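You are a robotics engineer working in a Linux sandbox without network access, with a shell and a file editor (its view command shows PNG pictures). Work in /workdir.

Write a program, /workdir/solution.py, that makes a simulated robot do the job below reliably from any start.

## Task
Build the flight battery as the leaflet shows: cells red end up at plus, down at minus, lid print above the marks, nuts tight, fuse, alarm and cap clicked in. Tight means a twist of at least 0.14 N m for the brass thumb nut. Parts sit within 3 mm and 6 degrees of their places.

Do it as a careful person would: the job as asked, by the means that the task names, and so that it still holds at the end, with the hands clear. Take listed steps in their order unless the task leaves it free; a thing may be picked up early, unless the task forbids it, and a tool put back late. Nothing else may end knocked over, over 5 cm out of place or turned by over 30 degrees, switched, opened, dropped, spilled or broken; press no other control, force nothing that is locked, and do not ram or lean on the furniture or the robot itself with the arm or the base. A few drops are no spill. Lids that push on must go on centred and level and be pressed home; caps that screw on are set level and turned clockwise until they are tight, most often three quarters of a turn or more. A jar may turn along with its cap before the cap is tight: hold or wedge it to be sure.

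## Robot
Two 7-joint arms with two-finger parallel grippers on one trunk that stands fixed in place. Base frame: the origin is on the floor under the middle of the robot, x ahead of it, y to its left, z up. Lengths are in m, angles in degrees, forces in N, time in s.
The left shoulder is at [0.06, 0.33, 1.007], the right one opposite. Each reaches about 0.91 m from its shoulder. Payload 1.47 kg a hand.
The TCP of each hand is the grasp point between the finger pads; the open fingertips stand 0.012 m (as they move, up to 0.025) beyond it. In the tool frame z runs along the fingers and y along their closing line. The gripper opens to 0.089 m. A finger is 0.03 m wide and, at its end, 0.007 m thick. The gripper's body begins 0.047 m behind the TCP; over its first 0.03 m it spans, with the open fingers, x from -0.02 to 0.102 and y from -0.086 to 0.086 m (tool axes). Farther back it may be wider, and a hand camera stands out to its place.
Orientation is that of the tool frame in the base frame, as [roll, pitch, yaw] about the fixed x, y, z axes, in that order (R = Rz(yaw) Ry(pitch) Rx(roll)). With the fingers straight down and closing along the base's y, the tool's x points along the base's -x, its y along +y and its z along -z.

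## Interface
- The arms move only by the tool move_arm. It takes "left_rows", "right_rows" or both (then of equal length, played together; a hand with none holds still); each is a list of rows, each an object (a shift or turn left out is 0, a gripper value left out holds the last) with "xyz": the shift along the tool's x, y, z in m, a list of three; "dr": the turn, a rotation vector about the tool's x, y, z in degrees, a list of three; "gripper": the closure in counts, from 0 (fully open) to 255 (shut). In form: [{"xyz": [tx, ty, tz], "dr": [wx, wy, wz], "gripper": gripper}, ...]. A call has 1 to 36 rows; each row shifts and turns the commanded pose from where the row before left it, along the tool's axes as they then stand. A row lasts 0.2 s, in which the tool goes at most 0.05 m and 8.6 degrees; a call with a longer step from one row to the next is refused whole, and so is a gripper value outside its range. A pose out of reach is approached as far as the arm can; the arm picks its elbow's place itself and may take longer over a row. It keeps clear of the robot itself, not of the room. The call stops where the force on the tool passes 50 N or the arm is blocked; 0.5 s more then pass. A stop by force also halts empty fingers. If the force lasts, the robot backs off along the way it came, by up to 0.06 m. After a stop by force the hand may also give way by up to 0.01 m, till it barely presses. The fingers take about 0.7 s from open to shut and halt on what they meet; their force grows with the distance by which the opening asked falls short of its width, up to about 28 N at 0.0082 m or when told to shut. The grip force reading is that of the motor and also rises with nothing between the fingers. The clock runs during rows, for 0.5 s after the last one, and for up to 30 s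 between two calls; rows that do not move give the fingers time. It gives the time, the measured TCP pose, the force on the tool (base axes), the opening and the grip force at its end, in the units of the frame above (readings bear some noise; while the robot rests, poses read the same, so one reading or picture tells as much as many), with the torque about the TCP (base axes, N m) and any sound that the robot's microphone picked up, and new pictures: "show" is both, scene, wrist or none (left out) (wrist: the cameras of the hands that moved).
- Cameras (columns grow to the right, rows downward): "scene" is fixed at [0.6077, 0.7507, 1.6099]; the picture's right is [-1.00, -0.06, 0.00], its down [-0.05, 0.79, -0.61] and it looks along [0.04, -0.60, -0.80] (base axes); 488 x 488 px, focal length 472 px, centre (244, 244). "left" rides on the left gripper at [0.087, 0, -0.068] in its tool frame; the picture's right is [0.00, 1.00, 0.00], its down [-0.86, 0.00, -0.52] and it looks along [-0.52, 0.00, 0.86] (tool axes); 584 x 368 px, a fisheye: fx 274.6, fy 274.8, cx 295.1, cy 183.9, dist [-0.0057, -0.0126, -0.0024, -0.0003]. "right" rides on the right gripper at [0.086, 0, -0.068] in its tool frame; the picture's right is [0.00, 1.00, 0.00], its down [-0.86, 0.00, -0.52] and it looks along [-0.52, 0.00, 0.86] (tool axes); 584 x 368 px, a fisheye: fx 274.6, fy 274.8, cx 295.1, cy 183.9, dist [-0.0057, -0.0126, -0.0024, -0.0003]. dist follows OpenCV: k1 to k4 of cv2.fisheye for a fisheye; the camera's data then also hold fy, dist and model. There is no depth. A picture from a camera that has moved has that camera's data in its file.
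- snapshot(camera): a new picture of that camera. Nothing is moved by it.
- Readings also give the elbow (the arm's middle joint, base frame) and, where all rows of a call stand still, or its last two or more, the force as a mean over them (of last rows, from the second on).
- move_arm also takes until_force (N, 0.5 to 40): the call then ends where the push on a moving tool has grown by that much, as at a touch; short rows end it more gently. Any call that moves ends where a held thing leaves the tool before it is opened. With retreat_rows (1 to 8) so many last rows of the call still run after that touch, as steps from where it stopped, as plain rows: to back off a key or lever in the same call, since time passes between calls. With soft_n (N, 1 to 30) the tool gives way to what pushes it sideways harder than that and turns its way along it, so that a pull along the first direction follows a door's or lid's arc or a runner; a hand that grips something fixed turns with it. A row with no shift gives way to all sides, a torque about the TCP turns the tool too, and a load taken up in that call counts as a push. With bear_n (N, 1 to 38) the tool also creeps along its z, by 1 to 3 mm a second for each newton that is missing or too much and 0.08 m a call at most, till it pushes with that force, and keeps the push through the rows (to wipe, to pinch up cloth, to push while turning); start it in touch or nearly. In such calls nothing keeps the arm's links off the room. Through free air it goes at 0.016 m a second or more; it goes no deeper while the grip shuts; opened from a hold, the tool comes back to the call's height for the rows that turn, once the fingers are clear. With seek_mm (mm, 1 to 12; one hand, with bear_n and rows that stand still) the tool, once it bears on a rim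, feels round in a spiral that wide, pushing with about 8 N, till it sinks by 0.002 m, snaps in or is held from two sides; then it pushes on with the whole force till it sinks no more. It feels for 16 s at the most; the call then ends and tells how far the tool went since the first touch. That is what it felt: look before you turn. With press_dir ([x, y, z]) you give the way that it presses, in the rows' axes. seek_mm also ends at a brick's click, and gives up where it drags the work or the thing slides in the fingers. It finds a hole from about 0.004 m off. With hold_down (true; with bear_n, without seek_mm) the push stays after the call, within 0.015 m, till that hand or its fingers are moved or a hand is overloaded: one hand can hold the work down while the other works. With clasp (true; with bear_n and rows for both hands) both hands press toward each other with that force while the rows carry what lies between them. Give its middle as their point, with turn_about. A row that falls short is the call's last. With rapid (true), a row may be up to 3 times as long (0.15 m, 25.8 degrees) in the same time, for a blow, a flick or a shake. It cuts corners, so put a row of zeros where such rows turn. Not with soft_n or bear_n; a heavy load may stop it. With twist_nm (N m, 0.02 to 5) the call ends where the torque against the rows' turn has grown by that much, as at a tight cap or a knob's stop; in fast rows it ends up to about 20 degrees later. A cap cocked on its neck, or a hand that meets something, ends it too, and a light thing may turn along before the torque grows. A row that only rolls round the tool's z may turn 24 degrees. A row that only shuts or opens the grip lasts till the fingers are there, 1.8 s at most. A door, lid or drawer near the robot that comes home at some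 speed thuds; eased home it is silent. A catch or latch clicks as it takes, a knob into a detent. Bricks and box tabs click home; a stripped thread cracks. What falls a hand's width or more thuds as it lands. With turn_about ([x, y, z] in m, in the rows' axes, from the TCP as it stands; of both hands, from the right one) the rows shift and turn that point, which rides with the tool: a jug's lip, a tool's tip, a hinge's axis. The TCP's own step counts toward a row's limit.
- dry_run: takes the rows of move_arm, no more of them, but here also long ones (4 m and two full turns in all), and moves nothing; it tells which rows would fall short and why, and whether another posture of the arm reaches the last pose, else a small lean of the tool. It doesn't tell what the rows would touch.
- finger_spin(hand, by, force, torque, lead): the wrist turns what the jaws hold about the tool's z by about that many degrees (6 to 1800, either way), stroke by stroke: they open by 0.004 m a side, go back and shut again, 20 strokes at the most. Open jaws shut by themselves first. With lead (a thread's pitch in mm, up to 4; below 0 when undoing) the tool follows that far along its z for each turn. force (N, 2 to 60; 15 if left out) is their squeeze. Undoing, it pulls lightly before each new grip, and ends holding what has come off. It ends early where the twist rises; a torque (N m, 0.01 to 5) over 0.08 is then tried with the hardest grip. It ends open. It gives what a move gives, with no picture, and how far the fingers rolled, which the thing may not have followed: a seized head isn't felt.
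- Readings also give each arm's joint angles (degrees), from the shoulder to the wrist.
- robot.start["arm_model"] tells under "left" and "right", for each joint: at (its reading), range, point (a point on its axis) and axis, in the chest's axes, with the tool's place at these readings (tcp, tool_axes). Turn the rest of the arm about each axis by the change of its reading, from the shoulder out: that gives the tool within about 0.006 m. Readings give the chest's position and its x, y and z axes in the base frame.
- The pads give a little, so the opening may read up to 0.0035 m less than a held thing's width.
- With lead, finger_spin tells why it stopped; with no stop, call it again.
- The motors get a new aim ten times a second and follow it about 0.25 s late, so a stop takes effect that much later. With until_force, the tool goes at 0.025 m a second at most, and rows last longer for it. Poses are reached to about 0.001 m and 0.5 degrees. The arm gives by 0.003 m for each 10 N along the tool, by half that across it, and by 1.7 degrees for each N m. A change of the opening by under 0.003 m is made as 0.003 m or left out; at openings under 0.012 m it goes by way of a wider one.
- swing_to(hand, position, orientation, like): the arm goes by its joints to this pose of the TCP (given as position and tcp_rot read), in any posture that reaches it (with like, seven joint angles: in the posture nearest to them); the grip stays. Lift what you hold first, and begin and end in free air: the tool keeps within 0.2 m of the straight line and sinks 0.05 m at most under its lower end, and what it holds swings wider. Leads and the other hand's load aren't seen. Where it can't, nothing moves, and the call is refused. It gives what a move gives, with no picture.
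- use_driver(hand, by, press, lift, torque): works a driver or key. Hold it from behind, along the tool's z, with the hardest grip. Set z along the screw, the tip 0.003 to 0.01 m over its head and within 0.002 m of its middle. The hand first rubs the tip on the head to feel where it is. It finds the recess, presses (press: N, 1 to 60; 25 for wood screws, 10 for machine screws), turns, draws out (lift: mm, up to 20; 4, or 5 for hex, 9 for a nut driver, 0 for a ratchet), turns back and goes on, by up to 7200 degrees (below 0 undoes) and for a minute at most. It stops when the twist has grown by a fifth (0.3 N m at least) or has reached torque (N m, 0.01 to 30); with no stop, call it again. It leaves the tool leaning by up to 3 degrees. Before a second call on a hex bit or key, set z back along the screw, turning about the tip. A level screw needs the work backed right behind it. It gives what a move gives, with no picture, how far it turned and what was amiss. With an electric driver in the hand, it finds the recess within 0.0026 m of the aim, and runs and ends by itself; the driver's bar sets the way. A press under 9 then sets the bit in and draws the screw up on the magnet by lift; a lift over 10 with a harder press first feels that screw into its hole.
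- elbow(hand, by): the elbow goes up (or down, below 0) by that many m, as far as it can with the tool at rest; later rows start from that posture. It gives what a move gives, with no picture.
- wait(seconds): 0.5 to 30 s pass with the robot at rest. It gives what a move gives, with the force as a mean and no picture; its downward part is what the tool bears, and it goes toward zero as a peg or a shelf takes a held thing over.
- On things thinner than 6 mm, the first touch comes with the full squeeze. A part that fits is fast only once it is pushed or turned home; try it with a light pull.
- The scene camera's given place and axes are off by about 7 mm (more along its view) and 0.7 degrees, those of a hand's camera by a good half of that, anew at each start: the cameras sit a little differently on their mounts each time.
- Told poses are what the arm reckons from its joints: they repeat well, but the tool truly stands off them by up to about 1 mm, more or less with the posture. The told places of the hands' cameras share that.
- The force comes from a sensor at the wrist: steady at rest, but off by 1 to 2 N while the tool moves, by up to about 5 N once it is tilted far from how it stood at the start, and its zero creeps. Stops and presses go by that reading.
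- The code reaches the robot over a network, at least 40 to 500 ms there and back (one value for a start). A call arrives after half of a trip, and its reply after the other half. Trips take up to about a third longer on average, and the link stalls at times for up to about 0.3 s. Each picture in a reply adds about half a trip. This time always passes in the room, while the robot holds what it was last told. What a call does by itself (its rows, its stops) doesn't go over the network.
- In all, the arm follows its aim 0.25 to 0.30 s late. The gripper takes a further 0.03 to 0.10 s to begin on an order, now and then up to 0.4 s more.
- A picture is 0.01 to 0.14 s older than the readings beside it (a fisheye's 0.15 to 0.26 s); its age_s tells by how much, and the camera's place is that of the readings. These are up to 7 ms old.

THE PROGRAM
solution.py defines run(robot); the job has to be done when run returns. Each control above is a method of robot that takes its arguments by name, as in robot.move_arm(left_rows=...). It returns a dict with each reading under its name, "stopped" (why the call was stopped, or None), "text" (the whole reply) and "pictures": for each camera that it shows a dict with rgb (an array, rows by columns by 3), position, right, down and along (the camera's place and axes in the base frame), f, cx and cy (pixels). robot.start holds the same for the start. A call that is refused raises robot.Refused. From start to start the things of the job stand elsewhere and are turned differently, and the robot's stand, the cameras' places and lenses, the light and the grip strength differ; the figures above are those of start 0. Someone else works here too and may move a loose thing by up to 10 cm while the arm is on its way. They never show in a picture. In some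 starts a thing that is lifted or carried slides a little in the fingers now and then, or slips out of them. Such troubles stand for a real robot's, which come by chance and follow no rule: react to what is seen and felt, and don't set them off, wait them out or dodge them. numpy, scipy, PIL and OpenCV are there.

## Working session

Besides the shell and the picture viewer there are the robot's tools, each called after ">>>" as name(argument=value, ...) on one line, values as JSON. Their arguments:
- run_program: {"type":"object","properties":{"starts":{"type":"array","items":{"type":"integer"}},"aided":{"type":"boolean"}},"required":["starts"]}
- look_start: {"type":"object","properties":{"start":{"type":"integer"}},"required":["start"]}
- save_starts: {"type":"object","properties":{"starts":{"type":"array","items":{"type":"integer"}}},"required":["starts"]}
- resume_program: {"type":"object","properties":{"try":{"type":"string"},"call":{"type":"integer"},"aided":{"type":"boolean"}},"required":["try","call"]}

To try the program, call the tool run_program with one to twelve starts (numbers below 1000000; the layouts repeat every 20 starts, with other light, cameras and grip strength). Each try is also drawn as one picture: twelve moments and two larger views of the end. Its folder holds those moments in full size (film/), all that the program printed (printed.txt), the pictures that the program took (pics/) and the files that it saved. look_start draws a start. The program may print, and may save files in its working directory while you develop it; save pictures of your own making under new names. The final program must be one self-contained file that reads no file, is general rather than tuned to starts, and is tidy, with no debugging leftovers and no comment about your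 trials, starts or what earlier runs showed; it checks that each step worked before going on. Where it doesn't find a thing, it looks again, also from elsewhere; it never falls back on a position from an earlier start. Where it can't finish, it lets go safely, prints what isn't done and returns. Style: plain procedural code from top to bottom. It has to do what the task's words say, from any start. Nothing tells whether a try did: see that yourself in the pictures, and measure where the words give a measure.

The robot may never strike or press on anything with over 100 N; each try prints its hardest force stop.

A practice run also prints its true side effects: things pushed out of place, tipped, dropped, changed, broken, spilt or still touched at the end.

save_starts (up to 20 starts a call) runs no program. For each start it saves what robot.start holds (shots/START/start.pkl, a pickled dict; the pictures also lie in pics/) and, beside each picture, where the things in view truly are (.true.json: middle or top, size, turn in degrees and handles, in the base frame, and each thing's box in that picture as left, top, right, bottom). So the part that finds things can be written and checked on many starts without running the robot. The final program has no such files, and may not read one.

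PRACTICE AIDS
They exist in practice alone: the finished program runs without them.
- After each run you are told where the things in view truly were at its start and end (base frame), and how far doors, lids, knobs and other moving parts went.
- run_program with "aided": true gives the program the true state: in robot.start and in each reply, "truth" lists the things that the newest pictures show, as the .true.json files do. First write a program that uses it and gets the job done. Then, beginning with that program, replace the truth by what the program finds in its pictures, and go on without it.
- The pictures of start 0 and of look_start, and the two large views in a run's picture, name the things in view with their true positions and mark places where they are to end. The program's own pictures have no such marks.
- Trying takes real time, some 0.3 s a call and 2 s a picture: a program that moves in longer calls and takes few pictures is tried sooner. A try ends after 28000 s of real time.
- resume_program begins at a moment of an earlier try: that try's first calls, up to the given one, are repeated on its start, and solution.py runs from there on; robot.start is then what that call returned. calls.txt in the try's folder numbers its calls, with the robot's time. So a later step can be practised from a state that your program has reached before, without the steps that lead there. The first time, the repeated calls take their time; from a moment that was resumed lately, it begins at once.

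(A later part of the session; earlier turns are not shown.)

```bash
cd /workdir/dev; cat t67.py; cat ed.py; cat src/b_shapes.py
```

```text
import re,glob,sys
exec(open('show.py').read().split("def overlay")[0])
def side(t,V):
    spots=np.moveaxis(np.mgrid[-8:8.1:2,-4:4.1:8,16:20.1:2],0,-1).reshape(-1,3)*MM
    tot=np.zeros(2); n=np.zeros(2)
    for v in V:
        for k,x in enumerate((SOCKETS['fuse'],SOCKETS['cap'])):
            pts=carry(t['pose'],spots+x*MM*X); px=pixels_of(v,pts)
            ok=in_picture(v,px)&~blocked(v['camera'][:3,3],pts,v['hands'])
            rgb=sample(v['rgb'],px[None])[0].astype(float)+10
            tot[k]+=((np.log(rgb[:,1]/rgb[:,2]))*ok).sum(); n[k]+=ok.sum()
    return tot/(n+1e-9),n
for d in sorted(glob.glob('/workdir/runs/04[02]*')+glob.glob('/workdir/runs/039*')):
    out=[]
    for l in open(d+'/log.txt'):
        m=re.search(r'measure#(\d+) (measure_held lid .*; base|sits lid)',l)
        if m:
            M,V,T=load_meas(d,int(m[1])); t=T[0]
            V=[{**v,'camera':c} for v,c in zip(V,M['refined'])]
            a,n=side(t,V)
            out.append('%s %.2f/%d %.2f/%d |'%(m[2][0],a[0],n[0],a[1],n[1]))
    print(d[-9:],*out[:1],*out[-1:])
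import sys
def rep(f,a,b,n=1):
    p='/workdir/dev/src/'+[x for x in __import__('os').listdir('/workdir/dev/src') if x.startswith(f+'_')][0]
    s=open(p).read(); assert s.count(a)==n,(f,s.count(a),a[:80]); open(p,'w').write(s.replace(a,b))
def redef(f,name,new):
    import re
    p='/workdir/dev/src/'+[x for x in __import__('os').listdir('/workdir/dev/src') if x.startswith(f+'_')][0]
    s=open(p).read(); m=re.search(r'^def %s\(.*?(?=\n\n\n|\n*\Z)'%name,s,re.S|re.M); assert m,name
    open(p,'w').write(s[:m.start()]+new.strip('\n')+s[m.end():])
# ---------------------------------------------------------------- the parts
# Sizes are in mm. Each part's x runs along the pack, y across it and z up, as it is fitted.
# The base's marks face -y and begin with plus at -x.

WELLS = [-62.5 + 25 * k for k in range(6)]
WINDOWS = (-50, 0, 50)
STUD = 89
SOCKETS = {"fuse": -41.1, "alarm": 0, "cap": 39}
BLOCKS = {
    "base": [box("orange", 99, 21, (0, 18)), *mirrored(X, box("orange", (75, 99), 21, (18, 55))),
             *[rod("hole", x, 10.9, (6, 18)) for x in WELLS], *mirrored(Y, box("hole", 80, (14.4, 18), (7, 55))),
             *mirrored(X, rod("steel", STUD, 2, (55, 106)), rod("steel", STUD, 2.4, (106, 119.5)))],
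    "studs": mirrored(X, rod("steel", STUD, 2.4, (106, 119.5))),
    "cell": [rod("blue", 0, 10.5, (0, 61)), rod("red", 0, 10.5, (61, 69.5)),
             rod("steel", 0, 4.5, (69, 70)), rod("steel", 0, 9, (0, 0.5))],
    "grid": [box("slate", 77, 14, (0, 10)), *mirrored(X, box("slate", (77, 99), 14, (0, 25))),
             *[slab("hole", (x, 0), (21.5, 7.5), (0, 10)) for x in WINDOWS],
             *mirrored(X, rod("hole", STUD, 2.7, (0, 25)))],
    "link": [box("orange", 21, 7, (0, 1.2)), box("red", 9, 2.8, (1.2, 16))],
    "panel": [box("lime", 79, 1.5, (0, 89))],
    "lid": [box("orange", 99, 21, (0, 12)), *mirrored(X, rod("hole", STUD, 2.7, (0, 12))),
            *[slab(colour, (SOCKETS[plug], 0), half, (12, 20)) for plug, outer, rim, slot in
              (("fuse", "black", (15.7, 4), (13, 1)), ("alarm", "white", (12, 5.9), (8.8, 2.4)),
               ("cap", "yellow", (10, 6), (7.3, 3))) for colour, half in ((outer, rim), ("hole", slot))]],
    "nut": [rod("brass", 0, 10, (4.5, 15)), rod("brass", 0, 6.3, (0, 4.5)), rod("hole", 0, 2.6, (0, 15))],
    "fuse": [box("green", 14.5, 4, (0, 20)), *mirrored(X, box("steel", (4.4, 12.5), 0.5, (-7.2, 0)))],
    "alarm": [box("black", 11.8, 6.8, (0, 19.6)), box("white", 8.6, 2, (-6.2, 0)),
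              *mirrored(X, rod("white", 5.8, 4.8, (19.6, 21.4)))],
    "cap": [box("yellow", 9.3, 5.3, (0, 16)), box("yellow", 6.8, 2.4, (-6.7, 0))],
    "tray": [box("wood", 125, 145, (0, 8)),
             *[slab(colour, (x, -68), (a - wall, b - wall), (8, 16))
               for x, a, b in ((75, 17.6, 5.4), (0, 11.6, 7.6), (-75, 13.3, 7))
               for colour, wall in (("wood", 0), ("hole", 4.1))]],
    "rack": [box("wood", 110, 145, (0, 8)),
             *[slab(colour, middle, (half, half), (8, 18)) for middle in product((-60, 0, 60), (-110, -45))
               for colour, half in (("wood", 15.6), ("hole", 11.9))],
             *[slab(colour, (0, y), half, (8, 20)) for y in (46.3, 116.3)
               for colour, half in (("wood", (86, 7.4)), ("hole", (80.5, 2.2)))]],
    "leaflet": [box("white", 8, 222, (0, 310))],  # with a margin all round
}
BOARDS = ("tray", "rack")
KEY_COLOURS = {"link": "red"}  # what shows a part from afar, where that isn't its first block
AXES = np.r_[np.eye(3), -np.eye(3)]
# What may point up as a part rests, where that isn't just any axis.
RESTS = {"link": unit(np.array([Z, -Z, (0, 1, -0.28), (0, -1, -0.28)])),
         **dict.fromkeys(("cell", "nut"), np.r_[[Z, -Z], outwards(1, 0.02)])}


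def tip_at(width):
    """How far the fingertips stand beyond the TCP at an opening."""
    return np.sqrt(0.055 ** 2 - (width / 2 - 0.0089) ** 2) - 0.031


def finger_blocks(width):
    pad, tip = width / 2 / MM + 0.15, tip_at(width) / MM
    return mirrored(Y, box("black", (-15.5, 12.2), (pad, pad + 1.6), (tip - 38, tip)),
                    box("black", 15, (pad + 1.6, pad + 6.9), (tip - 39, tip - 1.2)),
                    box("black", 7, (pad + 6.9, pad + 13.8), (tip - 39, tip - 10.3)))


def hand_blocks(width):
    """The gripper with its linkage and camera, in the tool frame."""
    pad, tip = width / 2 / MM, tip_at(width) / MM
    linkage = mirrored(Y, box("black", 17, (pad + 1, pad + 19), (tip - 50, tip - 33)),
                       box("black", 17, (pad / 2, pad + 34), (tip - 62, tip - 44)),
                       box("black", 17, (pad / 4, min(pad + 50, 87)), (-85, tip - 54)))
    return finger_blocks(width) + linkage + [
        box("black", (-24, 30), 54, (-100, -47)), box("black", 40, 54, (-165, -100)),
        box("black", (-63, -30), 30, (-122, -78)), box("black", (30, 90), 18, (-130, -90)),
        box("black", (70, 118), 24, (-102, -56))]


def body_of(blocks, spacing):
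    edges = edge_samples(blocks, spacing)
    middle = (edges[0].min(0) + edges[0].max(0)) / 2
    corners = [block["mid"] + block["half"] * np.array(place) for block in blocks if block["colour"] != "hole"
               for place in ([out + end for out in outwards(1, 0.4) for end in (Z, -Z)] if block["round"]
                             else product((-1, 1), repeat=3))]
    return {"blocks": blocks, "spacing": spacing, "edges": edges, "middle": middle,
            "corners": np.r_[corners, edges[0][::7]],
            "half": np.ptp(edges[0], axis=0) / 2, "radius": np.linalg.norm(edges[0] - middle, axis=1).max()}


@lru_cache(maxsize=None)
def hand_shape(width_mm):
    shape = body_of(hand_blocks(width_mm * MM), 12 * MM)
    return {**shape, "skin": np.r_[shape["corners"], shape["edges"][0]]}


def sphere_directions(count):
    heights = steps_across(1, 2 / count)
    angles, radii = np.arange(count) * np.pi * (3 - np.sqrt(5)), np.sqrt(1 - heights ** 2)
    return np.c_[radii * np.cos(angles), radii * np.sin(angles), heights]


SIGHTS = sphere_directions(120)


@lru_cache(maxsize=None)
def shape_of(kind):
    """A part's blocks and samples, with the area that each sample shows toward each line of sight."""
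    blocks = BLOCKS[kind]
    size = np.sqrt(np.prod(np.sort(2 * blocks[0]["half"])[1:]))
    shape = body_of(blocks, np.clip(size / 30, 1 * MM, 3 * MM))
    points, normals, colours = surface_samples(blocks, min(size / 11, 12 * MM))
    areas = []
    for sight in SIGHTS:
        rays = points - shape["middle"] - sight
        free = cast(blocks, shape["middle"] + sight, unit(rays))[0] > np.linalg.norm(rays, axis=1) - MM
        areas.append(np.maximum(normals @ sight, 0) * free)
    skin = np.r_[surface_samples(blocks, min(size / 8, 8 * MM))[0], edge_samples(blocks, 3 * MM)[0]]
    return {**shape, "points": points.astype(np.float32), "colours": colours, "skin": skin,
            "rests": RESTS.get(kind, AXES),
            "areas": np.array(areas, np.float32) / np.sum(areas, axis=1).mean()}


def new_thing(kind, pose):
    return {"kind": kind, "shape": shape_of(kind), "pose": pose}


def middle_of(thing):
    return carry(thing["pose"], thing["shape"]["middle"])


def is_small(thing):
    return thing["shape"]["radius"] < 0.06


def all_but(*left_out):
    return [thing for thing in things if not any(thing is other for other in left_out)]


def pack_parts():
    return [thing for thing in things if "fitted" in thing]


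def stands_level(kind):
    return kind in (*BOARDS, "base") or kind.startswith("pack")


def over_pack(points):
    """Which points lie over the pack's outline, once it has been begun."""
    found = np.zeros(points.shape[:-1], bool)
    for base in pack_parts():
        if base["kind"] == "base":
            found |= (np.abs(carry(inverse(base["pose"]), points)[..., :2]) < (0.105, 0.028)).all(-1)
    return found
```

```bash
cd /workdir/dev; time python3 t67.py; cat src/e_grasps.py
```

```text
_start800
_start802 m 0.14/108 1.00/108 | s 0.18/108 1.15/108 |
_start803
_start807 m 0.11/108 0.81/108 | s 0.15/108 0.98/108 |
_start808 m 0.16/108 0.73/47 | s 0.14/108 1.08/108 |
_start809 m 0.12/108 0.99/108 | s 0.16/108 1.07/108 |
_start811 m 0.19/108 0.85/108 | s 0.22/108 1.08/108 |
_start812 m 0.13/54 0.83/108 | s 0.16/108 1.03/108 |
_start815 m 0.12/108 0.74/108 | s 0.17/108 1.01/108 |
_start818 m 0.13/108 1.00/97 | s 0.16/108 1.10/108 |
_start900 m 0.15/108 0.90/108 | s 0.19/108 1.07/108 |
_start901 m 0.07/101 0.77/108 | s 0.10/108 0.98/108 |
_start902 m 0.10/108 0.94/108 | s 0.14/108 1.12/108 |
_start903 m 0.15/108 1.12/108 | s 0.17/108 1.19/108 |
_start904 m 0.11/108 0.73/58 | s 0.14/108 1.10/108 |
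_start905 m 0.16/108 0.66/54 | s 0.19/108 1.10/108 |
_start906 m 0.12/108 1.17/98 | s 0.17/108 1.12/105 |
_start908 m 0.07/60 0.64/108 | s 0.12/108 0.85/108 |
_start911 m 0.14/108 0.77/108 | s 0.15/108 0.99/108 |
_start918 m 0.07/108 0.93/108 | s 0.13/108 1.11/108 |
start1000 m 0.10/108 0.94/108 | s 0.14/108 1.11/108 |
start1001 m 0.13/101 0.84/108 | s 0.17/106 1.04/108 |
start1004 m 0.14/108 0.90/68 | s 0.17/108 1.01/108 |
start1005 m 0.15/108 0.79/108 | s 0.17/108 0.97/108 |
start1008
start1010 m 0.79/104 0.11/108 | s 1.00/108 0.14/108 |
start1012
start1013 m 0.12/108 0.81/108 | s 0.14/108 1.00/108 |
start1017 m 0.13/97 0.76/108 | s 0.15/106 0.93/108 |
start1019 m 0.09/105 0.71/108 | s 0.13/108 0.96/108 |
# ---------------------------------------------------------------- choosing grips

def pinch(spot, axis, width, depth, cost=0.0, fitting=True):
    """A place where the pads may bear on a part, and how far up the pads it should lie."""
    return {"spot": np.array(spot) * MM, "axis": axis, "width": width * MM, "depth": depth * MM,
            "cost": cost, "fitting": fitting}


PINCHES = {
    "base": [*[pinch((x, 0, 14), Y, 42, 5) for x in (-33, 33)], *[pinch((x, 0, 46), Y, 42, 7, 2) for x in (-87, 87)]],
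    "rack": [pinch((0, -45, 14), axis, 31.2, 3) for axis in (X, Y)],
    "cell": [pinch((0, 0, z), Y, 21, 7) for z in (8, 62)],
    "grid": [pinch((0, 0, 6), Y, 28, 4), *[pinch((x, 0, 19), X, 22, 5, 2, False) for x in (-88, 88)]],
    "link": [pinch((0, 0, 11.5), Y, 5.6, 4), pinch((0, 0, 10), X, 18, 3.5, 1), pinch((0, 0, 0.6), X, 42, 4, 3, False)],
    "panel": [pinch((x, 0, 83), Y, 3, 6, abs(x) / 20) for x in (0, -42, 42)],
    "lid": [pinch((0, 0, 7), Y, 42, 5), pinch((SOCKETS["alarm"], 0, 17), X, 24, 2.2, 3, False)],
    "nut": [pinch((0, 0, 10), Y, 20, 5)],
    "fuse": [pinch((0, 0, 13), X, 29, 4), pinch((0, 0, 13), Y, 9, 4, 1), pinch((0, 0, 6.2), Z, 27.6, 3, 2, False)],
    "alarm": [pinch((0, 0, 13), X, 24, 5), pinch((0, 0, 13), Y, 15, 4, 1), pinch((0, 0, 7.6), Z, 27.6, 4, 2, False)],
    "cap": [pinch((0, 0, 10), X, 19, 4), pinch((0, 0, 10), Y, 12, 3, 1), pinch((0, 0, 4.5), Z, 23, 3.5, 2, False)],
}
# These lift a long part however it lies, and leave room for the other hand to take it.
PASSING_PINCHES = {
    "grid": [*[pinch((x, 0, 18), Y, 28, 5) for x in (-88, 88)], *[pinch((x, 0, 5), Y, 28, 4) for x in (-60, 60)],
             *[pinch((x, y, 5), Z, 10, 5) for x, y in product((-68, -45, 45, 68), (-10, 10))]],
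    "lid": [*[pinch((x, 0, 6), Y, 42, 4) for x in (-75, -45, 45, 75)],
            *[pinch((x, y, 6), Z, 12, 5) for x, y in product((-70, -45, 45, 70), (-16, 16))]],
    "panel": [pinch((0, 0, 44.5), Z, 89, 0.3),
              *[pinch((x, 0, z), Y, 3, 5) for x in (-73, 73) for z in (6, 44.5, 83)]],
}
# Where on the pad a pinch may lie: mm across it, the share of the pinch's depth, and a cost.
PAD_PLACES = [*[(across, share, abs(across + 1) / 12 + 1.5 * (1 - share))
                for across in (-11.5, -7, 0, 5, 9) for share in (1, 0.6)],
              (-13.5, 0.6, 2), (11, 0.6, 2), (-14.5, 0.35, 2.8), (12, 0.35, 2.8)]


@lru_cache(maxsize=None)
def grips_of(kind, passing=False):
    """All the tool's poses in a part's frame that put a pinch between the pads."""
    grips = []
    choices = (PASSING_PINCHES[kind], range(0, 360, 15), PAD_PLACES[:10]) if passing else (
        PINCHES[kind], range(0, 360, 6), PAD_PLACES)
    for hold, angle, (across, share, cost), sign in product(*choices, (1, -1)):
        along = turn(hold["axis"], angle) @ (Y if hold["axis"] is Z else -Z)
        rotation = np.c_[np.cross(sign * hold["axis"], along), sign * hold["axis"], along]
        position = hold["spot"] + rotation @ (-across * MM, 0, share * hold["depth"] - tip_at(hold["width"]))
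        pose = frame(position, rotation)
        if gap(hand_shape(round(hold["width"] / MM) + 1), pose, shape_of(kind)["skin"], MM) > 0:
            fitting = hold["fitting"] and (kind != "nut" or angle == across == 0)
            grips.append({**hold, "kind": kind, "pose": pose, "cost": hold["cost"] + cost, "fitting": fitting})
    return grips


def symmetries(kind):
    """The turns that leave a part as it is."""
    step = {"cell": 15, "nut": 15, "base": 360, "lid": 360, "rack": 360}.get(kind, 180)
    return np.array([frame(rotation=turn(Z, angle)) for angle in range(0, 360, step)])


def pick_variants(thing):
    """The poses that a thing might as well have."""
    pose, kind = thing["pose"], thing["kind"]
    if kind in ("cell", "nut"):
        pose = pose @ frame(rotation=turn(Z, np.degrees(np.arctan2(pose[2, 1], pose[2, 0])) if abs(pose[2, 2]) < 0.98
                                          else -np.degrees(np.arctan2(pose[1, 0], pose[0, 0])) * pose[2, 2]))
    elif kind == "panel" and pose[2, 2] < 0:
        pose = flipped(thing["shape"], pose, X, 180)
    return pose @ symmetries(kind)


def effort(hand, poses, width, approach=0.07 * Z):
    """A first cost for tool poses, from their lean and reach, also at the start of the approach to them.
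    It is endless where a corner would be in the table."""
    tip = tip_at(width) / MM
    corners = np.array([(-15.5, 0, tip), (12.2, 0, tip), (15, 0, tip - 1.2), (118, 0, -56), (-63, 0, -78)]) * MM
    usable = ((poses[..., 2, :3] @ corners.T).min(-1) + poses[..., 2, 3] > TABLE) & (poses[..., 2, 2] < 0.05)
    costs, poses = np.full(usable.shape, np.inf), poses[usable]
    lean = np.degrees(np.arccos(np.clip(-poses[:, 2, 2], -1, 1)))
    reach = np.maximum(stretch(hand, poses), stretch(hand, frame(approach) @ poses))
    costs[usable] = np.where(reach < 0.988, (lean / 40) ** 1.5 + 20 * np.maximum(reach - 0.94, 0), np.inf)
    return costs


def way_out(pose):
    """The direction nearest to straight up in which open fingers leave what is between them."""
    return unit(Z - pose[2, 1] * pose[:3, 1] - abs(pose[2, 1]) * pose[:3, 2])


def hand_room(width, pose, cloud, rises=(0,)):
    shape = hand_shape(round(width / MM))
    room = height_of(shape, pose)
    for rise in rises:
        if room > 0:
            room = min(room, gap(shape, shifted(pose, rise * way_out(pose)), cloud, 4 * MM))
    return room


def best_stand(hand, grip, poses, parts, cloud, costs, limit, approach=0.05 * Z):
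    """The cheapest of the tool poses that the hand reaches, from the approach on, with room to open: its cost,
    index and opening. Each pose has the part's pose that goes with it."""
    best, skin = (limit, None, None), shape_of(grip["kind"])["skin"]
    order = np.argsort(costs)[:np.count_nonzero(costs < limit)][:120]
    order = order[height_of(hand_shape(round(grip["width"] / MM)), poses[order]) > 0.7 * MM] if len(order) else order
    for k in order[:12]:
        if costs[k] >= best[0] or hand_room(grip["width"], poses[k], cloud) < 0.5 * MM:
            continue
        with_part = np.r_[cloud, carry(parts[k], skin)]
        plays = np.array([2.5, 5, 8, 11]) * MM
        rooms = np.array([hand_room(opening, poses[k], with_part, (0, 0.008, 0.02, 0.04))
                          for opening in grip["width"] + 2 * plays])
        rooms = np.minimum(rooms[:-1], 3 * MM) * np.where(rooms[1:] > 0.5 * MM, 1, 0.5)
        room, play = max(zip(rooms, plays), key=lambda pair: pair[0] + 0.1 * pair[1])
        cost = costs[k] + 0.4 * (3 - room / MM)
        angles = posture(hand, poses[k]) if room > 0.5 * MM and cost < best[0] else None
        if angles is not None and cost + strain(angles) < best[0] and arm_gap(hand, angles, cloud) > 0.01:
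            above = posture(hand, shifted(poses[k], approach))
            if above is not None and np.abs(above - angles).max() < 90:
                best = cost + strain(angles), k, grip["width"] + 2 * play
    return best


def is_alike(one, other):
    twist = twist_between(one["pose"], other["pose"])
    return one["kind"] == other["kind"] and np.linalg.norm(twist[:3]) < 0.02 and np.linalg.norm(twist[3:]) < 20 * DEGREE


def disfavour(hand, grip):
    return sum(1.5 for old in shunned if old["hand"] == hand and is_alike(old["grip"], grip))


def plan_transfer(thing, goals, goal_costs, way_in=None, riders=()):
    """The best hand and grip to take a thing, with its riders, and set it at one of the goals, or None. A part
    that is to be fitted there has a way in, and needs a grip that is good for that."""
    starts = pick_variants(thing)
    fitting, approach = way_in is not None, 0.07 * Z if way_in is None else way_in
    cosines = (np.einsum("sij,gij->sg", starts[:, :3, :3], goals[:, :3, :3]) - 1) / 2
    turning = np.maximum(np.arccos(np.clip(cosines, -1, 1)) / DEGREE - 35, 0) / 90
    cloud, staying, options = cloud_of(all_but(thing)), cloud_of(all_but(thing, *riders)), []
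    for hand, grip in product(HANDS, grips_of(thing["kind"])):
        picks = effort(hand, starts @ grip["pose"], grip["width"]) + grip["cost"]
        if picks.min() < np.inf and (grip["fitting"] or not fitting):
            picks += disfavour(hand, grip)
            places = effort(hand, goals @ grip["pose"], grip["width"], approach) + goal_costs
            least = (turning + places).min(1)
            options.append(((picks + least).min(), hand, grip, picks, places, least))
    best, plan = 40, None
    for bound, hand, grip, picks, places, least in sorted(options, key=lambda option: option[0]):
        if bound > best - 0.4:
            break
        taking = partial(best_stand, hand, grip, starts @ grip["pose"], [thing["pose"]] * len(starts), cloud)
        cost, start, _ = taking(picks + least, best)
        if start is None:
            continue
        cost, goal, release = best_stand(hand, grip, goals @ grip["pose"], goals, staying,
                                         places + turning[start], best - cost + least[start], approach)
        if goal is None:
            continue
        cost, start, opening = taking(picks + cost + turning[:, goal] - turning[start, goal], best)
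        if start is not None:
            best, plan = cost, {"hand": hand, "grip": grip, "opening": opening, "release": release, "cost": cost,
                                "pick": inverse(thing["pose"]) @ starts[start] @ grip["pose"], "goal": goals[goal]}
    return plan


def resting_places(thing, rotations, spots, margin, others):
    """For each rotation and spot, the pose in which a thing rests there on the bare table or a bare board,
    and the room that it has, where that is over the margin."""
    shape, boards = thing["shape"], [other for other in others if other["kind"] in BOARDS]
    holders = cloud_of(boards)
    cloud = np.r_[cloud_of(other for other in others if other["kind"] not in BOARDS),
                  holders[holders[:, 2] > TABLE + 11 * MM]]
    for rotation, spot in product(rotations, spots):
        pose = frame((*spot, TABLE), rotation) @ frame(-shape["middle"])
        corners = carry(pose, shape["corners"])
        level = TABLE if corners[:, 0].min() > FRONT and np.abs(corners[:, 1]).max() < 0.56 else np.nan
        for board in boards:
            plate = board["shape"]["blocks"][0]
            beyond = (np.abs(carry(inverse(board["pose"]), corners)[:, :2]) - plate["half"][:2]).max(1)
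            level += 2 * plate["half"][2] if beyond.max() < -5 * MM else 0 if beyond.min() > 8 * MM else np.nan
        pose = shifted(pose, (level - corners[:, 2].min()) * Z)
        if np.isfinite(level) and (room := gap(shape, pose, cloud, 0.07)) > margin:
            yield pose, room


def staging_goals(thing, pose, up):
    """Ways to let go of a thing so that it comes to rest as in this pose, turned any way, with their costs.
    A side that should be up and is not had best point at the robot: a leaning hand can take it from there.
    A plug does not stay upright."""
    shape, goals, costs = thing["shape"], [], []
    middle = frame(carry(pose, shape["middle"]))
    turns = np.array([middle @ frame(rotation=turn(Z, yaw)) @ inverse(middle)
                      for yaw in range(0, 360, 20 if is_small(thing) else 180)])
    lean = {"link": 30, "nut": 12, "cell": 5}.get(thing["kind"], 0) * (pose[2, :3] @ up > 0.9)
    for axis, angle in [(X, 0), *product((X, Y), (-lean / 2, lean / 2, -lean, lean) if lean else ())]:
        leaning = flipped(shape, pose, axis, angle)
        upright_cost = 20 if thing["kind"] in SOCKETS else 1.5 * abs(angle) / max(lean, 1)
        for drop in (0, 3, 6) if pose[2, :3] @ up > 0.9 else (0, 3, 6, 10):
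            poses = turns @ shifted(leaning, (drop * MM - height_of(shape, leaning)) * Z)
            ups = poses[:, :3, :3] @ up
            goals += list(poses)
            costs += list(np.where(ups[:, 2] > 0.9, upright_cost, 10 + 6 * (ups[:, 0] > -0.7)) + drop / 4)
    return goals, np.array(costs)


def staging_choices(thing, up, target, keep_off=0.0):
    """Goals for a thing with the wanted side up, or else on its side, at a few free places in front of the robot,
    and their costs. Places with room beside the target are best."""
    long, goals, costs = not is_small(thing), [], []
    spots = [spot for spot in product(np.arange(0.55, 0.8 if long else 0.75, 0.03), np.arange(-0.54, 0.55, 0.03))
             if np.linalg.norm(spot - target[:2]) > keep_off]
    side = X if thing["kind"] in ("cell", "nut") else Y
    stays_up = long or (thing["pose"][2, :3] @ up > 0.8 and thing["kind"] not in SOCKETS)

    def price(pose, room):
        crosses = over_pack(np.linspace(thing["pose"], pose, 20)[:, :3, 3]).any()
        return (3 * abs(pose[1, 3] - target[1]) + 5 * abs(pose[0, 3] - 0.63) + 25 * (0.07 - room)
                + 3 * (apart(pose, thing["pose"]) < 0.05) + crosses + 60 * long * beyond_reach(pose[:3, 3]))

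    for rest in [up] if stays_up else [up, side, -side]:
        rotations = [turn(Z, yaw) @ turn_onto(rest, Z) for yaw in ((50, 70, 90, 110, 130) if long else (0,))]
        places, kept = resting_places(thing, rotations, spots, 0.012 if long else 0.025, all_but(thing)), []
        for pose, room in sorted(places, key=lambda place: price(*place)):
            if len(kept) < (14 if long else 5) and all(apart(pose, other) > (0.06 if long else 0.13) for other in kept):
                kept.append(pose)
                more_goals, more_costs = staging_goals(thing, pose, up)
                goals, costs = goals + more_goals, np.r_[costs, more_costs + price(pose, room)]
    require(goals, f"there is no room to set the {thing['kind']} down")
    return np.array(goals), costs


def plan_staging(thing, up, goals, way_in):
    """A plan to set a part down, or None, and whether the part can be fitted from there or stood up."""
    stages, costs = staging_choices(thing, up, goals[0][:3, 3])
    before, tried = thing["pose"], []
    upright = (stages[:, 2, :3] @ up > 0.9) & (thing["kind"] not in SOCKETS)
    while len(tried) < (6 if is_small(thing) else 14) and (plan := plan_transfer(thing, stages, costs)):
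        thing["pose"] = settled(thing["shape"], plan["goal"])
        sequel = plan_transfer(thing, goals, np.zeros(len(goals)), way_in) or (
            thing["pose"][2, :3] @ up < 0.9 and upright.any() and plan_transfer(thing, stages[upright], costs[upright]))
        thing["pose"] = before
        if sequel:
            return plan, True
        tried.append(plan)
        costs = np.where([sameness(thing["kind"], stage, plan["goal"]) < 0.03 for stage in stages], np.inf, costs)
    return tried[0] if tried else None, False


def plans_at(hand, thing, grips, poses, approach):
    """Ways for a hand to hold a thing in one of these poses: four at most for each pinch, either way round."""
    cloud, plans = cloud_of(all_but(thing)), []
    costs = [effort(hand, poses @ grip["pose"], grip["width"], approach) + grip["cost"] for grip in grips]
    for k in np.argsort([cost.min() for cost in costs]):
        grip = grips[k]
        rivals = [plan["grip"] for plan in plans
                  if plan["grip"]["spot"] is grip["spot"] and plan["grip"]["pose"][:3, 1] @ grip["pose"][:3, 1] > 0]
        if len(rivals) < 4 and not any(is_alike(rival, grip) for rival in rivals):
            cost, best, opening = best_stand(hand, grip, poses @ grip["pose"], poses, cloud, costs[k], 9, approach)
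            if best is not None:
                plans.append({"hand": hand, "grip": grip, "goal": poses[best], "opening": opening, "release": opening,
                              "cost": cost + disfavour(hand, grip)})
    return plans


def meeting_for(thing, plans):
    """A pose in the air in which two hands can hold a thing as their plans say, or None."""
    one, other = (plan["grip"]["pose"] for plan in plans)
    shapes = [hand_shape(round(plan["opening"] / MM)) for plan in plans]
    for back, ahead in ((0.04, 0), (0.02, 0), (0, 0), (0, 0.02), (0, 0.04)):
        if gap(shapes[0], one @ frame(-back * Z), carry(other @ frame(-ahead * Z), shapes[1]["skin"])) < 5 * MM:
            return None
    poses = np.array([frame(spot, turn(Z, yaw) @ turn(X, roll)) @ frame(-thing["shape"]["middle"])
                      for spot in product((0.55, 0.62, 0.69), (-0.25, -0.15, 0, 0.15, 0.25), (0.92, 0.98))
                      for yaw, roll in product(range(0, 360, 30), range(0, 360, 15))])
    costs = 3 * over_pack(poses[:, :3, 3]) + 10 * (poses[:, 2, 3] - TABLE)
    for plan in plans:
        stands = poses @ plan["grip"]["pose"]
        costs += effort(plan["hand"], stands, plan["opening"]) + 6 * side_of(plan["hand"]) * stands[:, 1, 2]
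    cloud, found = cloud_of(all_but(thing)), []
    for k in np.argsort(costs)[:min(np.isfinite(costs).sum(), 80)]:
        stands = [poses[k] @ plan["grip"]["pose"] for plan in plans]
        arms = [(plan["hand"], posture(plan["hand"], stand)) for plan, stand in zip(plans, stands)]
        if all(angles is not None and min(gap(shape, stand, cloud), height_of(shape, stand)) > 0.03
               for (_, angles), shape, stand in zip(arms, shapes, stands)):
            if arm_gap(*arms[0], np.r_[cloud, arm_skin(*arms[1])]) > 0.02 and arm_gap(*arms[1], cloud) > 0.02:
                found.append((costs[k] + sum(strain(angles) for _, angles in arms), k))
    return poses[min(found)[1]] if found else None


def plan_handover(thing, goals, way_in):
    """Plans for one hand to lift a long part and for the other to fit it, and the pose in which it changes
    hands. None if there are none."""
    fitting, pairs = [grip for grip in grips_of(thing["kind"]) if grip["fitting"]], []
    for hand in HANDS:
        pairs += product(plans_at(hand, thing, grips_of(thing["kind"], True), pick_variants(thing), 0.07 * Z),
                         plans_at(OTHER[hand], thing, fitting, goals, way_in))
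    for first, second in sorted(pairs, key=lambda pair: pair[0]["cost"] + pair[1]["cost"]):
        if (meeting := meeting_for(thing, (first, second))) is not None:
            return ({**first, "pick": inverse(thing["pose"]) @ first["goal"] @ first["grip"]["pose"]},
                    {**second, "pick": second["grip"]["pose"]}, meeting)
    return None
real	0m1.932s
user	0m1.887s
sys	0m0.036s
```

```bash
cd /workdir/dev; cat src/d_motion.py
```

```text
# ---------------------------------------------------------------- the arms

BENT_BACK = -30  # the sixth joint's angle beyond which the wrist counts as bent far back


def joints(hand):
    return np.array(readings[hand + "_joint angles"], float)


def shoulder(hand):
    return np.add(readings["chest position"], readings["arm_model"][hand]["point"][0])


def side_of(hand):
    return np.sign(shoulder(hand)[1])


def chain(hand, angles):
    """For rows of joint angles: the tool's poses, and a point on each joint's axis with that axis."""
    model = readings["arm_model"][hand]
    poses = np.tile(frame(readings["chest position"], np.transpose(readings["chest axes"])), (len(angles), 1, 1))
    axes, points = unit(np.array(model["axis"])), np.array(model["point"])
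    turns = twisted(np.pad((angles - model["at"])[..., None] * DEGREE * axes, ((0, 0), (0, 0), (3, 0))))
    turns[..., :3, 3] = points - np.einsum("nkij,kj->nki", turns[..., :3, :3], points)
    pivots, directions = np.zeros((2, len(angles), 7, 3))
    for k in range(7):
        pivots[:, k], directions[:, k] = poses[:, :3] @ np.r_[points[k], 1], poses[:, :3, :3] @ axes[k]
        poses = poses @ turns[:, k]
    return poses @ frame(model["tcp"], np.transpose(model["tool_axes"])), pivots, directions


def stretch(hand, poses):
    """The share of its length that the arm needs for these tool poses."""
    along = poses[..., :3, 2]
    flange = poses[..., :3, 3] - 0.247 * along - shoulder(hand)
    depth = (flange * along).sum(-1)
    return np.hypot(depth, np.linalg.norm(flange - depth[..., None] * along, axis=-1) - 0.076) / 0.649


def beyond_reach(spot):
    """How much too far out a place lies for an upright hand."""
    return max(min(np.linalg.norm((spot - shoulder(hand))[:2]) for hand in HANDS) - 0.68, 0)


def solve_joints(hand, poses, angles, easing=0):
    """Joint angles for the poses from these first guesses, and which of them succeeded. So many of the first
    steps also ease the elbow up."""
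    low, high = (np.array(readings["arm_model"][hand]["range"]) + (7, -7)).T
    limits = np.minimum(low, angles), np.maximum(high, angles)
    for step in range(32):
        reached, pivots, axes = chain(hand, angles)
        error = np.c_[poses[:, :3, 3] - reached[:, :3, 3],
                      0.2 * turn_vector(poses[:, :3, :3] @ reached[:, :3, :3].swapaxes(1, 2))]
        slopes = np.concatenate([np.cross(axes, reached[:, None, :3, 3] - pivots), 0.2 * axes], 2) * DEGREE
        wish = np.zeros_like(angles)
        if step < easing:
            wish[:, 2], wish[:, 6] = -0.4 * angles[:, 2], np.clip(angles[:, 6], -155, 155) - angles[:, 6]
        rest = error - np.einsum("nk,nki->ni", wish, slopes)
        damped = slopes.swapaxes(1, 2) @ slopes + 3e-8 * np.eye(6)
        change = wish + (slopes @ np.linalg.solve(damped, rest[..., None]))[..., 0]
        largest = np.abs(change).max(1, keepdims=True)
        if largest.max() < 0.05:
            break
        angles = np.clip(angles + change * 25 / np.maximum(largest, 25), *limits)
    return angles, np.linalg.norm(error, axis=1) < MM


def posture(hand, pose):
    """An easy posture for a tool pose, or None."""
    if stretch(hand, pose) > 0.992:
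        return None
    out = pose[:3, 3] - 0.247 * pose[:3, 2] - shoulder(hand)
    heading = np.arctan2(out[1], out[0]) / DEGREE * readings["arm_model"][hand]["axis"][0][2]
    lean = np.arcsin(pose[:3, 2] @ unit(out * (1, 1, 0))) / DEGREE
    guess = np.array([heading, 15, 0, 95, 0, 70 - lean, 0])
    (reached,), _, (axes,) = chain(hand, guess[None])
    left = reached[:3, :3].T @ pose[:3, :3]
    roll = np.arctan2(left[1, 0] - left[0, 1], left[0, 0] + left[1, 1]) / DEGREE * np.sign(axes[6] @ reached[:3, 2])
    rolls = [roll] if abs(roll) < 120 else [roll, roll - 360 * np.sign(roll)]
    angles, solved = solve_joints(hand, np.array([pose] * len(rolls)),
                                  np.array([np.r_[guess[:6], np.clip(roll, -160, 160)] for roll in rolls]), 22)
    return min(angles[solved], key=strain, default=None)


def strain(angles):
    """A cost for a posture that is twisted, stretched or near a joint's end."""
    return (abs(angles[2]) + max(abs(angles[4]) - 60, 0) + 2 * max(abs(angles[6]) - 140, 0)
            + max(50 - angles[3], 0) + max(angles[3] - 155, 0) + max(BENT_BACK - angles[5], 0) / 2) / 30


def arm_balls(hand, angles):
    """Centres and radii of balls that cover an arm from its elbow to the gripper."""
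    (pose,), (pivots,), _ = chain(hand, angles[None])
    centres = np.r_[np.linspace(pivots[3], pivots[5], 6), carry(pose, np.outer((-0.19, -0.25), Z))]
    return centres, np.array([0.075, 0.065, 0.06, 0.06, 0.06, 0.07, 0.05, 0.055])


# ---------------------------------------------------------------- keeping clear

def cloud_of(bodies):
    return np.concatenate([np.zeros((0, 3))] + [carry(body["pose"], body["shape"]["skin"]) for body in bodies])


def arm_skin(hand, angles):
    centres, radii = arm_balls(hand, angles)
    return (centres[:, None] + radii[:, None, None] * SIGHTS[::2]).reshape(-1, 3)


def obstacles(hand):
    """Points on all that a hand must keep off, the other arm included."""
    held, other = [holding[hand]["thing"]] if hand in holding else [], OTHER[hand]
    return np.r_[cloud_of(all_but(*held) + [hand_thing(other)]), arm_skin(other, joints(other))]


def gap(shape, pose, cloud, enough=0.04):
    """The room between a body and a cloud of points, up to what is enough."""
    points = carry(inverse(pose), cloud)
    points = points[(np.abs(points - shape["middle"]) < shape["half"] + enough).all(1)]
    return min([enough] + [distance_to(block, points).min() for block in shape["blocks"]
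                           if len(points) and block["colour"] != "hole"])


def arm_gap(hand, angles, cloud):
    centres, radii = arm_balls(hand, angles)
    apart = np.sqrt(((cloud[::3, None] - centres) ** 2).sum(2).min(0))
    return (np.minimum(apart, centres[:, 2] - TABLE) - radii).min()


def room_at(hand, pose, cloud):
    """The room round a hand and what it holds at a tool pose."""
    bodies = [(hand_thing(hand)["shape"], pose)]
    if hand in holding:
        bodies.append((holding[hand]["thing"]["shape"], pose @ holding[hand]["pose"]))
    return min(min(gap(shape, at, cloud), height_of(shape, at)) for shape, at in bodies)


# ---------------------------------------------------------------- moving

def squeeze_of(grip):
    """The opening to ask for the full grip."""
    return max(grip["width"] - 9 * MM, 0)


def note(reply):
    """Takes in a reply's readings. What a hand holds goes along with it, as long as it keeps the fingers apart."""
    readings.update({name: value for name, value in reply.items() if name != "pictures"})
    sounds.append(str(reply.get("heard")))
    for hand, hold in list(holding.items()):
        thing = hold["thing"]
        thing["pose"] = tool(hand) @ hold["pose"]
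        if readings[hand + "_gripper_width"] < squeeze_of(hold["grip"]) + 1.2 * MM:
            del holding[hand]
            things[:] = things if "fitted" in thing else all_but(thing)
            raise Setback(f"the {thing['kind']} slipped out of the fingers")
    return reply


def rows_through(start, poses, pace):
    """Rows that lead through the poses, and the pose in which they end. Each makes up for the last one's rounding."""
    rows, at = [], start
    for begin, end in zip([start, *poses], poses):
        twist = twist_between(begin, end)
        count = int(max(np.linalg.norm(twist[:3]) / pace, np.linalg.norm(twist[3:]) / DEGREE / 7)) + 1
        for pose in begin @ twisted(np.outer(np.arange(1, count + 1) / count, twist)):
            step = twist_between(at, pose)
            rows.append({"xyz": step[:3].round(4).tolist(), "dr": np.degrees(step[3:]).round(1).tolist()})
            at = at @ twisted(np.r_[rows[-1]["xyz"], np.radians(rows[-1]["dr"])])
    return rows, at


def move(robot, hand, *poses, pace=0.03, **guard):
    """Moves the tool straight through the poses; gives why it stopped early, or None. Rows count from the
    commanded pose, about which the measured one scatters, so that pose is kept track of."""
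    rows, end = rows_through(aims.pop(hand, tool(hand)), poses, pace)
    for first in range(0, len(rows), 36):
        stopped = note(robot.move_arm(**{hand + "_rows": rows[first:first + 36]}, **guard))["stopped"]
        if stopped:
            return stopped
    if apart(end, tool(hand)) < 3 * MM:
        aims[hand] = end @ twisted(twist_between(end, tool(hand)) * np.repeat((0.25, 0.7), 3))
    return None


def set_opening(robot, hand, width):
    counts = np.interp(-width / MM, (-88.8, -66.8, -44, -22.1, -12, 0), (0, 64, 128, 192, 220, 255))
    note(robot.move_arm(**{hand + "_rows": [{"gripper": round(counts)}]}))


def raised(hand, pose, height):
    """A pose that much higher, and nearer to the shoulder where the arm would be too short."""
    pose = shifted(pose, height * Z)
    inward = unit((shoulder(hand) - pose[:3, 3]) * (1, 1, 0))
    return shifted(pose, inward * min(height, 0.7 * max(stretch(hand, pose) - 0.97, 0)))


def straight_is_clear(hand, start, end, cloud, margin):
    twist = twist_between(start, end)
    count = int(np.linalg.norm(twist[:3]) / 0.02 + np.linalg.norm(twist[3:]) / DEGREE / 8) + 1
    return all(room_at(hand, start @ twisted(twist * k / count), cloud) > margin for k in range(1, count))


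def swing_path(hand, start, end):
    """The postures from one to another, in pieces of ten steps. What the hand holds is kept from swinging out
    toward the table's edge."""
    pieces = int(np.abs(end - start).max() / (50 if hand in holding else 130)) + 1
    knots = np.linspace(start, end, pieces + 1)
    if hand in holding:
        poses = chain(hand, knots)[0]
        poses[:, 0, 3] = np.maximum(poses[:, 0, 3], np.linspace(*poses[[0, -1], 0, 3], len(knots)))
        bent, solved = solve_joints(hand, poses, knots)
        knots[solved] = bent[solved]
    return np.concatenate([np.linspace(*ends, 10, endpoint=False) for ends in zip(knots, knots[1:])] + [[end]])


def swing_is_clear(hand, start, end, cloud):
    knots = swing_path(hand, start, end)[::10]
    path = np.concatenate([np.linspace(one, other, int(np.abs(other - one).max() / 5) + 3)
                           for one, other in zip(knots, knots[1:])])
    return all(room_at(hand, pose, cloud) > 0.022 and arm_gap(hand, angles, cloud) > 0.005
               for angles, pose in zip(path, chain(hand, path)[0]))


def exits(hand, pose, angles, cloud, margin):
    """Poses in free air that a straight line joins with this one, each with its distance and its posture. They lie
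    upward or toward the hand's own side, or failing that any way and closer past things."""
    homeward = unit((parking(hand)[:3, 3] - pose[:3, 3]) * (1, 1, 0))
    steps = (0, 0), (0.04, 0), (0.09, 0), (0.15, 0), (0.22, 0), (0.04, 0.08), (0.1, 0.14)
    usual = [(height, aside * homeward) for height, aside in steps]
    rare = product((0.03, 0.08, 0.14, 0.2), [0.03 * turn(Z, angle) @ homeward for angle in range(0, 360, 60)])
    for ways, least in ((usual, margin), ([*usual, *rare], min(margin, 2 * MM))):
        ends = np.array([raised(hand, shifted(pose, aside), height) for height, aside in ways])
        postures, solved = solve_joints(hand, ends, np.array([angles] * len(ends)))
        postures[0], solved[0] = angles, True
        if found := [(apart(pose, end), end, at) for end, at in zip(ends[solved], postures[solved])
                     if room_at(hand, end, cloud) > 0.025 and arm_gap(hand, at, cloud) > 0.005
                     and straight_is_clear(hand, pose, end, cloud, least)]:
            break
    return found


def route(hand, goal):
    """A clear way to a pose: where to rise to, where to swing to and in which posture. None if there is none."""
    start, cloud = tool(hand), obstacles(hand)
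    room, room_there, final = room_at(hand, start, cloud), room_at(hand, goal, cloud), posture(hand, goal)
    if final is None or room_there < min(room, 0):
        return None
    margin = min(room, room_there, 0.012) - 3 * MM
    if (np.abs(final - joints(hand)).max() < 25 and np.linalg.norm(twist_between(start, goal)[3:]) < 25 * DEGREE
            and straight_is_clear(hand, start, goal, cloud, margin)):
        return start, None, None
    pairs = product(exits(hand, start, joints(hand), cloud, margin), exits(hand, goal, final, cloud, margin))
    for (_, rise, first), (_, top, last) in sorted(pairs, key=lambda pair: np.hypot(pair[0][0], pair[1][0])):
        if swing_is_clear(hand, first, last, cloud):
            return rise, top, last
    return None


def apart(one, other):
    return np.linalg.norm(one[:3, 3] - other[:3, 3])


def swing(robot, hand, pose, angles):
    """Moves by the joints to a pose in a posture, in pieces so that the arm keeps to the way that was checked.
    Where a piece is refused, or might be swung in another posture, the tool is led along the same curve.
    Gives why it stopped early, or None."""
    path = swing_path(hand, joints(hand), angles)
    poses = np.r_[chain(hand, path[:-1])[0], [pose]]
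    for end in range(10, len(path), 10):
        reply, euler = None, Rotation.from_matrix(poses[end, :3, :3]).as_euler("xyz", degrees=True)
        aims.pop(hand, None)
        if path[end, 5] > BENT_BACK:
            with suppress(robot.Refused):
                reply = note(robot.swing_to(hand=hand, position=poses[end, :3, 3].tolist(), orientation=euler.tolist(),
                                            like=path[end].tolist()))
        if stopped := reply["stopped"] if reply else move(robot, hand, *poses[end - 9:end + 1]):
            return stopped
    return None


def travel(robot, hand, goal, make_way=True):
    """Brings the tool to a pose through free air; the other arm steps aside if it has to."""
    way, other = route(hand, goal), OTHER[hand]
    if way is None:
        return make_way and not is_parked(other) and park(robot, other) and travel(robot, hand, goal, False)
    rise, top, angles = way
    stopped = ((apart(rise, tool(hand)) > MM and move(robot, hand, rise))
               or (top is not None and swing(robot, hand, top, angles))
               or ((top is None or apart(top, goal) > MM) and move(robot, hand, goal)))
    return not stopped and apart(tool(hand), goal) < 4 * MM


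def pointing(heading, lean, roll=0):
    """The fingers down and leaning toward a heading; with no roll the camera is on that side."""
    return turn(Z, heading) @ turn(Y, -lean) @ np.diag([1.0, -1, -1]) @ turn(Z, roll)


def parking(hand):
    return frame((0.42, 0.5 * side_of(hand), 1.0), pointing(0, 15))


def is_parked(hand):
    return apart(tool(hand), parking(hand)) < 0.02


def park(robot, hand):
    return hand not in holding and (is_parked(hand) or travel(robot, hand, parking(hand), False))


# ---------------------------------------------------------------- looking

CAMERA = frame((0.0865, 0, -0.068), np.transpose([(0, 1, 0), (-0.8556, 0, -0.5177), (-0.5177, 0, 0.8556)]))


def pictures(robot, *hands):
    """Fresh pictures from the hands' cameras, taken at rest."""
    note(robot.wait(seconds=0.5))
    return [view_from(hand, robot.snapshot(camera=hand)["pictures"][hand]) for hand in hands]


def aimed(rotation, spot, distance, above=0):
    """The tool pose whose camera sees the spot at a distance, so many degrees above the picture's middle."""
    return frame(spot - rotation @ carry(CAMERA, turn(X, above) @ Z * distance), rotation)


def viewpoints(hand, spot, distance, wish, marks, others, reserved=()):
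    """Tool poses with room, best first, from which the camera sees the marks past the other things.
    The wish gives the cost of each direction from the spot to the camera."""
    out = spot - shoulder(hand)
    ahead = np.arctan2(out[1], out[0]) / DEGREE
    rotations = [pointing(ahead, 0, roll) for roll in range(-150, 151, 30)]
    rotations += [pointing(ahead + side, lean, roll) for side in range(-160, 181, 20) for lean in (15, 30, 45, 60, 72)
                  for roll in (range(-150, 181, 30) if lean < 50 else (0, -40, 40, -80, 80)) if abs(side) + lean < 190]
    choices = list(product(rotations, (1, 1.25, 1.6), (-5, 8, 20)))
    poses = np.array([aimed(rotation, spot, distance * scale, above) for rotation, scale, above in choices])
    eyes = (poses @ CAMERA)[:, :3, 3]
    turning = np.linalg.norm(turn_vector(poses[:, :3, :3] @ tool(hand)[:3, :3].T), axis=1)
    across = np.maximum(side_of(hand) * (spot[1] - poses[:, 1, 3] + 0.1 * poses[:, 1, 2]) + 0.04, 0)
    costs = wish(unit(eyes - spot)) + 0.3 * turning + 25 * across * (OTHER[hand] in holding)
    costs += [3 * scale + abs(above - 8) / 40 for _, scale, above in choices]
    usable = np.flatnonzero((stretch(hand, poses) < 0.98) & (poses[:, 2, 3] > TABLE + 0.045))
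    cloud, found = np.r_[obstacles(hand), cloud_of(reserved)], []
    for k in usable[np.argsort(costs[usable])]:
        while found and min(found)[0] <= costs[k]:
            yield poses[found.pop(found.index(min(found)))[1]]
        if room_at(hand, poses[k], cloud) > 0.025 and (hidden := blocked(eyes[k], marks, others).mean()) < 0.7:
            angles = posture(hand, poses[k])
            if angles is not None and strain(angles) < 2.5 and arm_gap(hand, angles, cloud) > 0.02:
                found.append((costs[k] + 3 * hidden + 0.3 * strain(angles), k))
    yield from (poses[k] for _, k in sorted(found))


def take_viewpoint(robot, hand, poses):
    return any(travel(robot, hand, pose, False) for _, pose in zip(range(5), poses))
```

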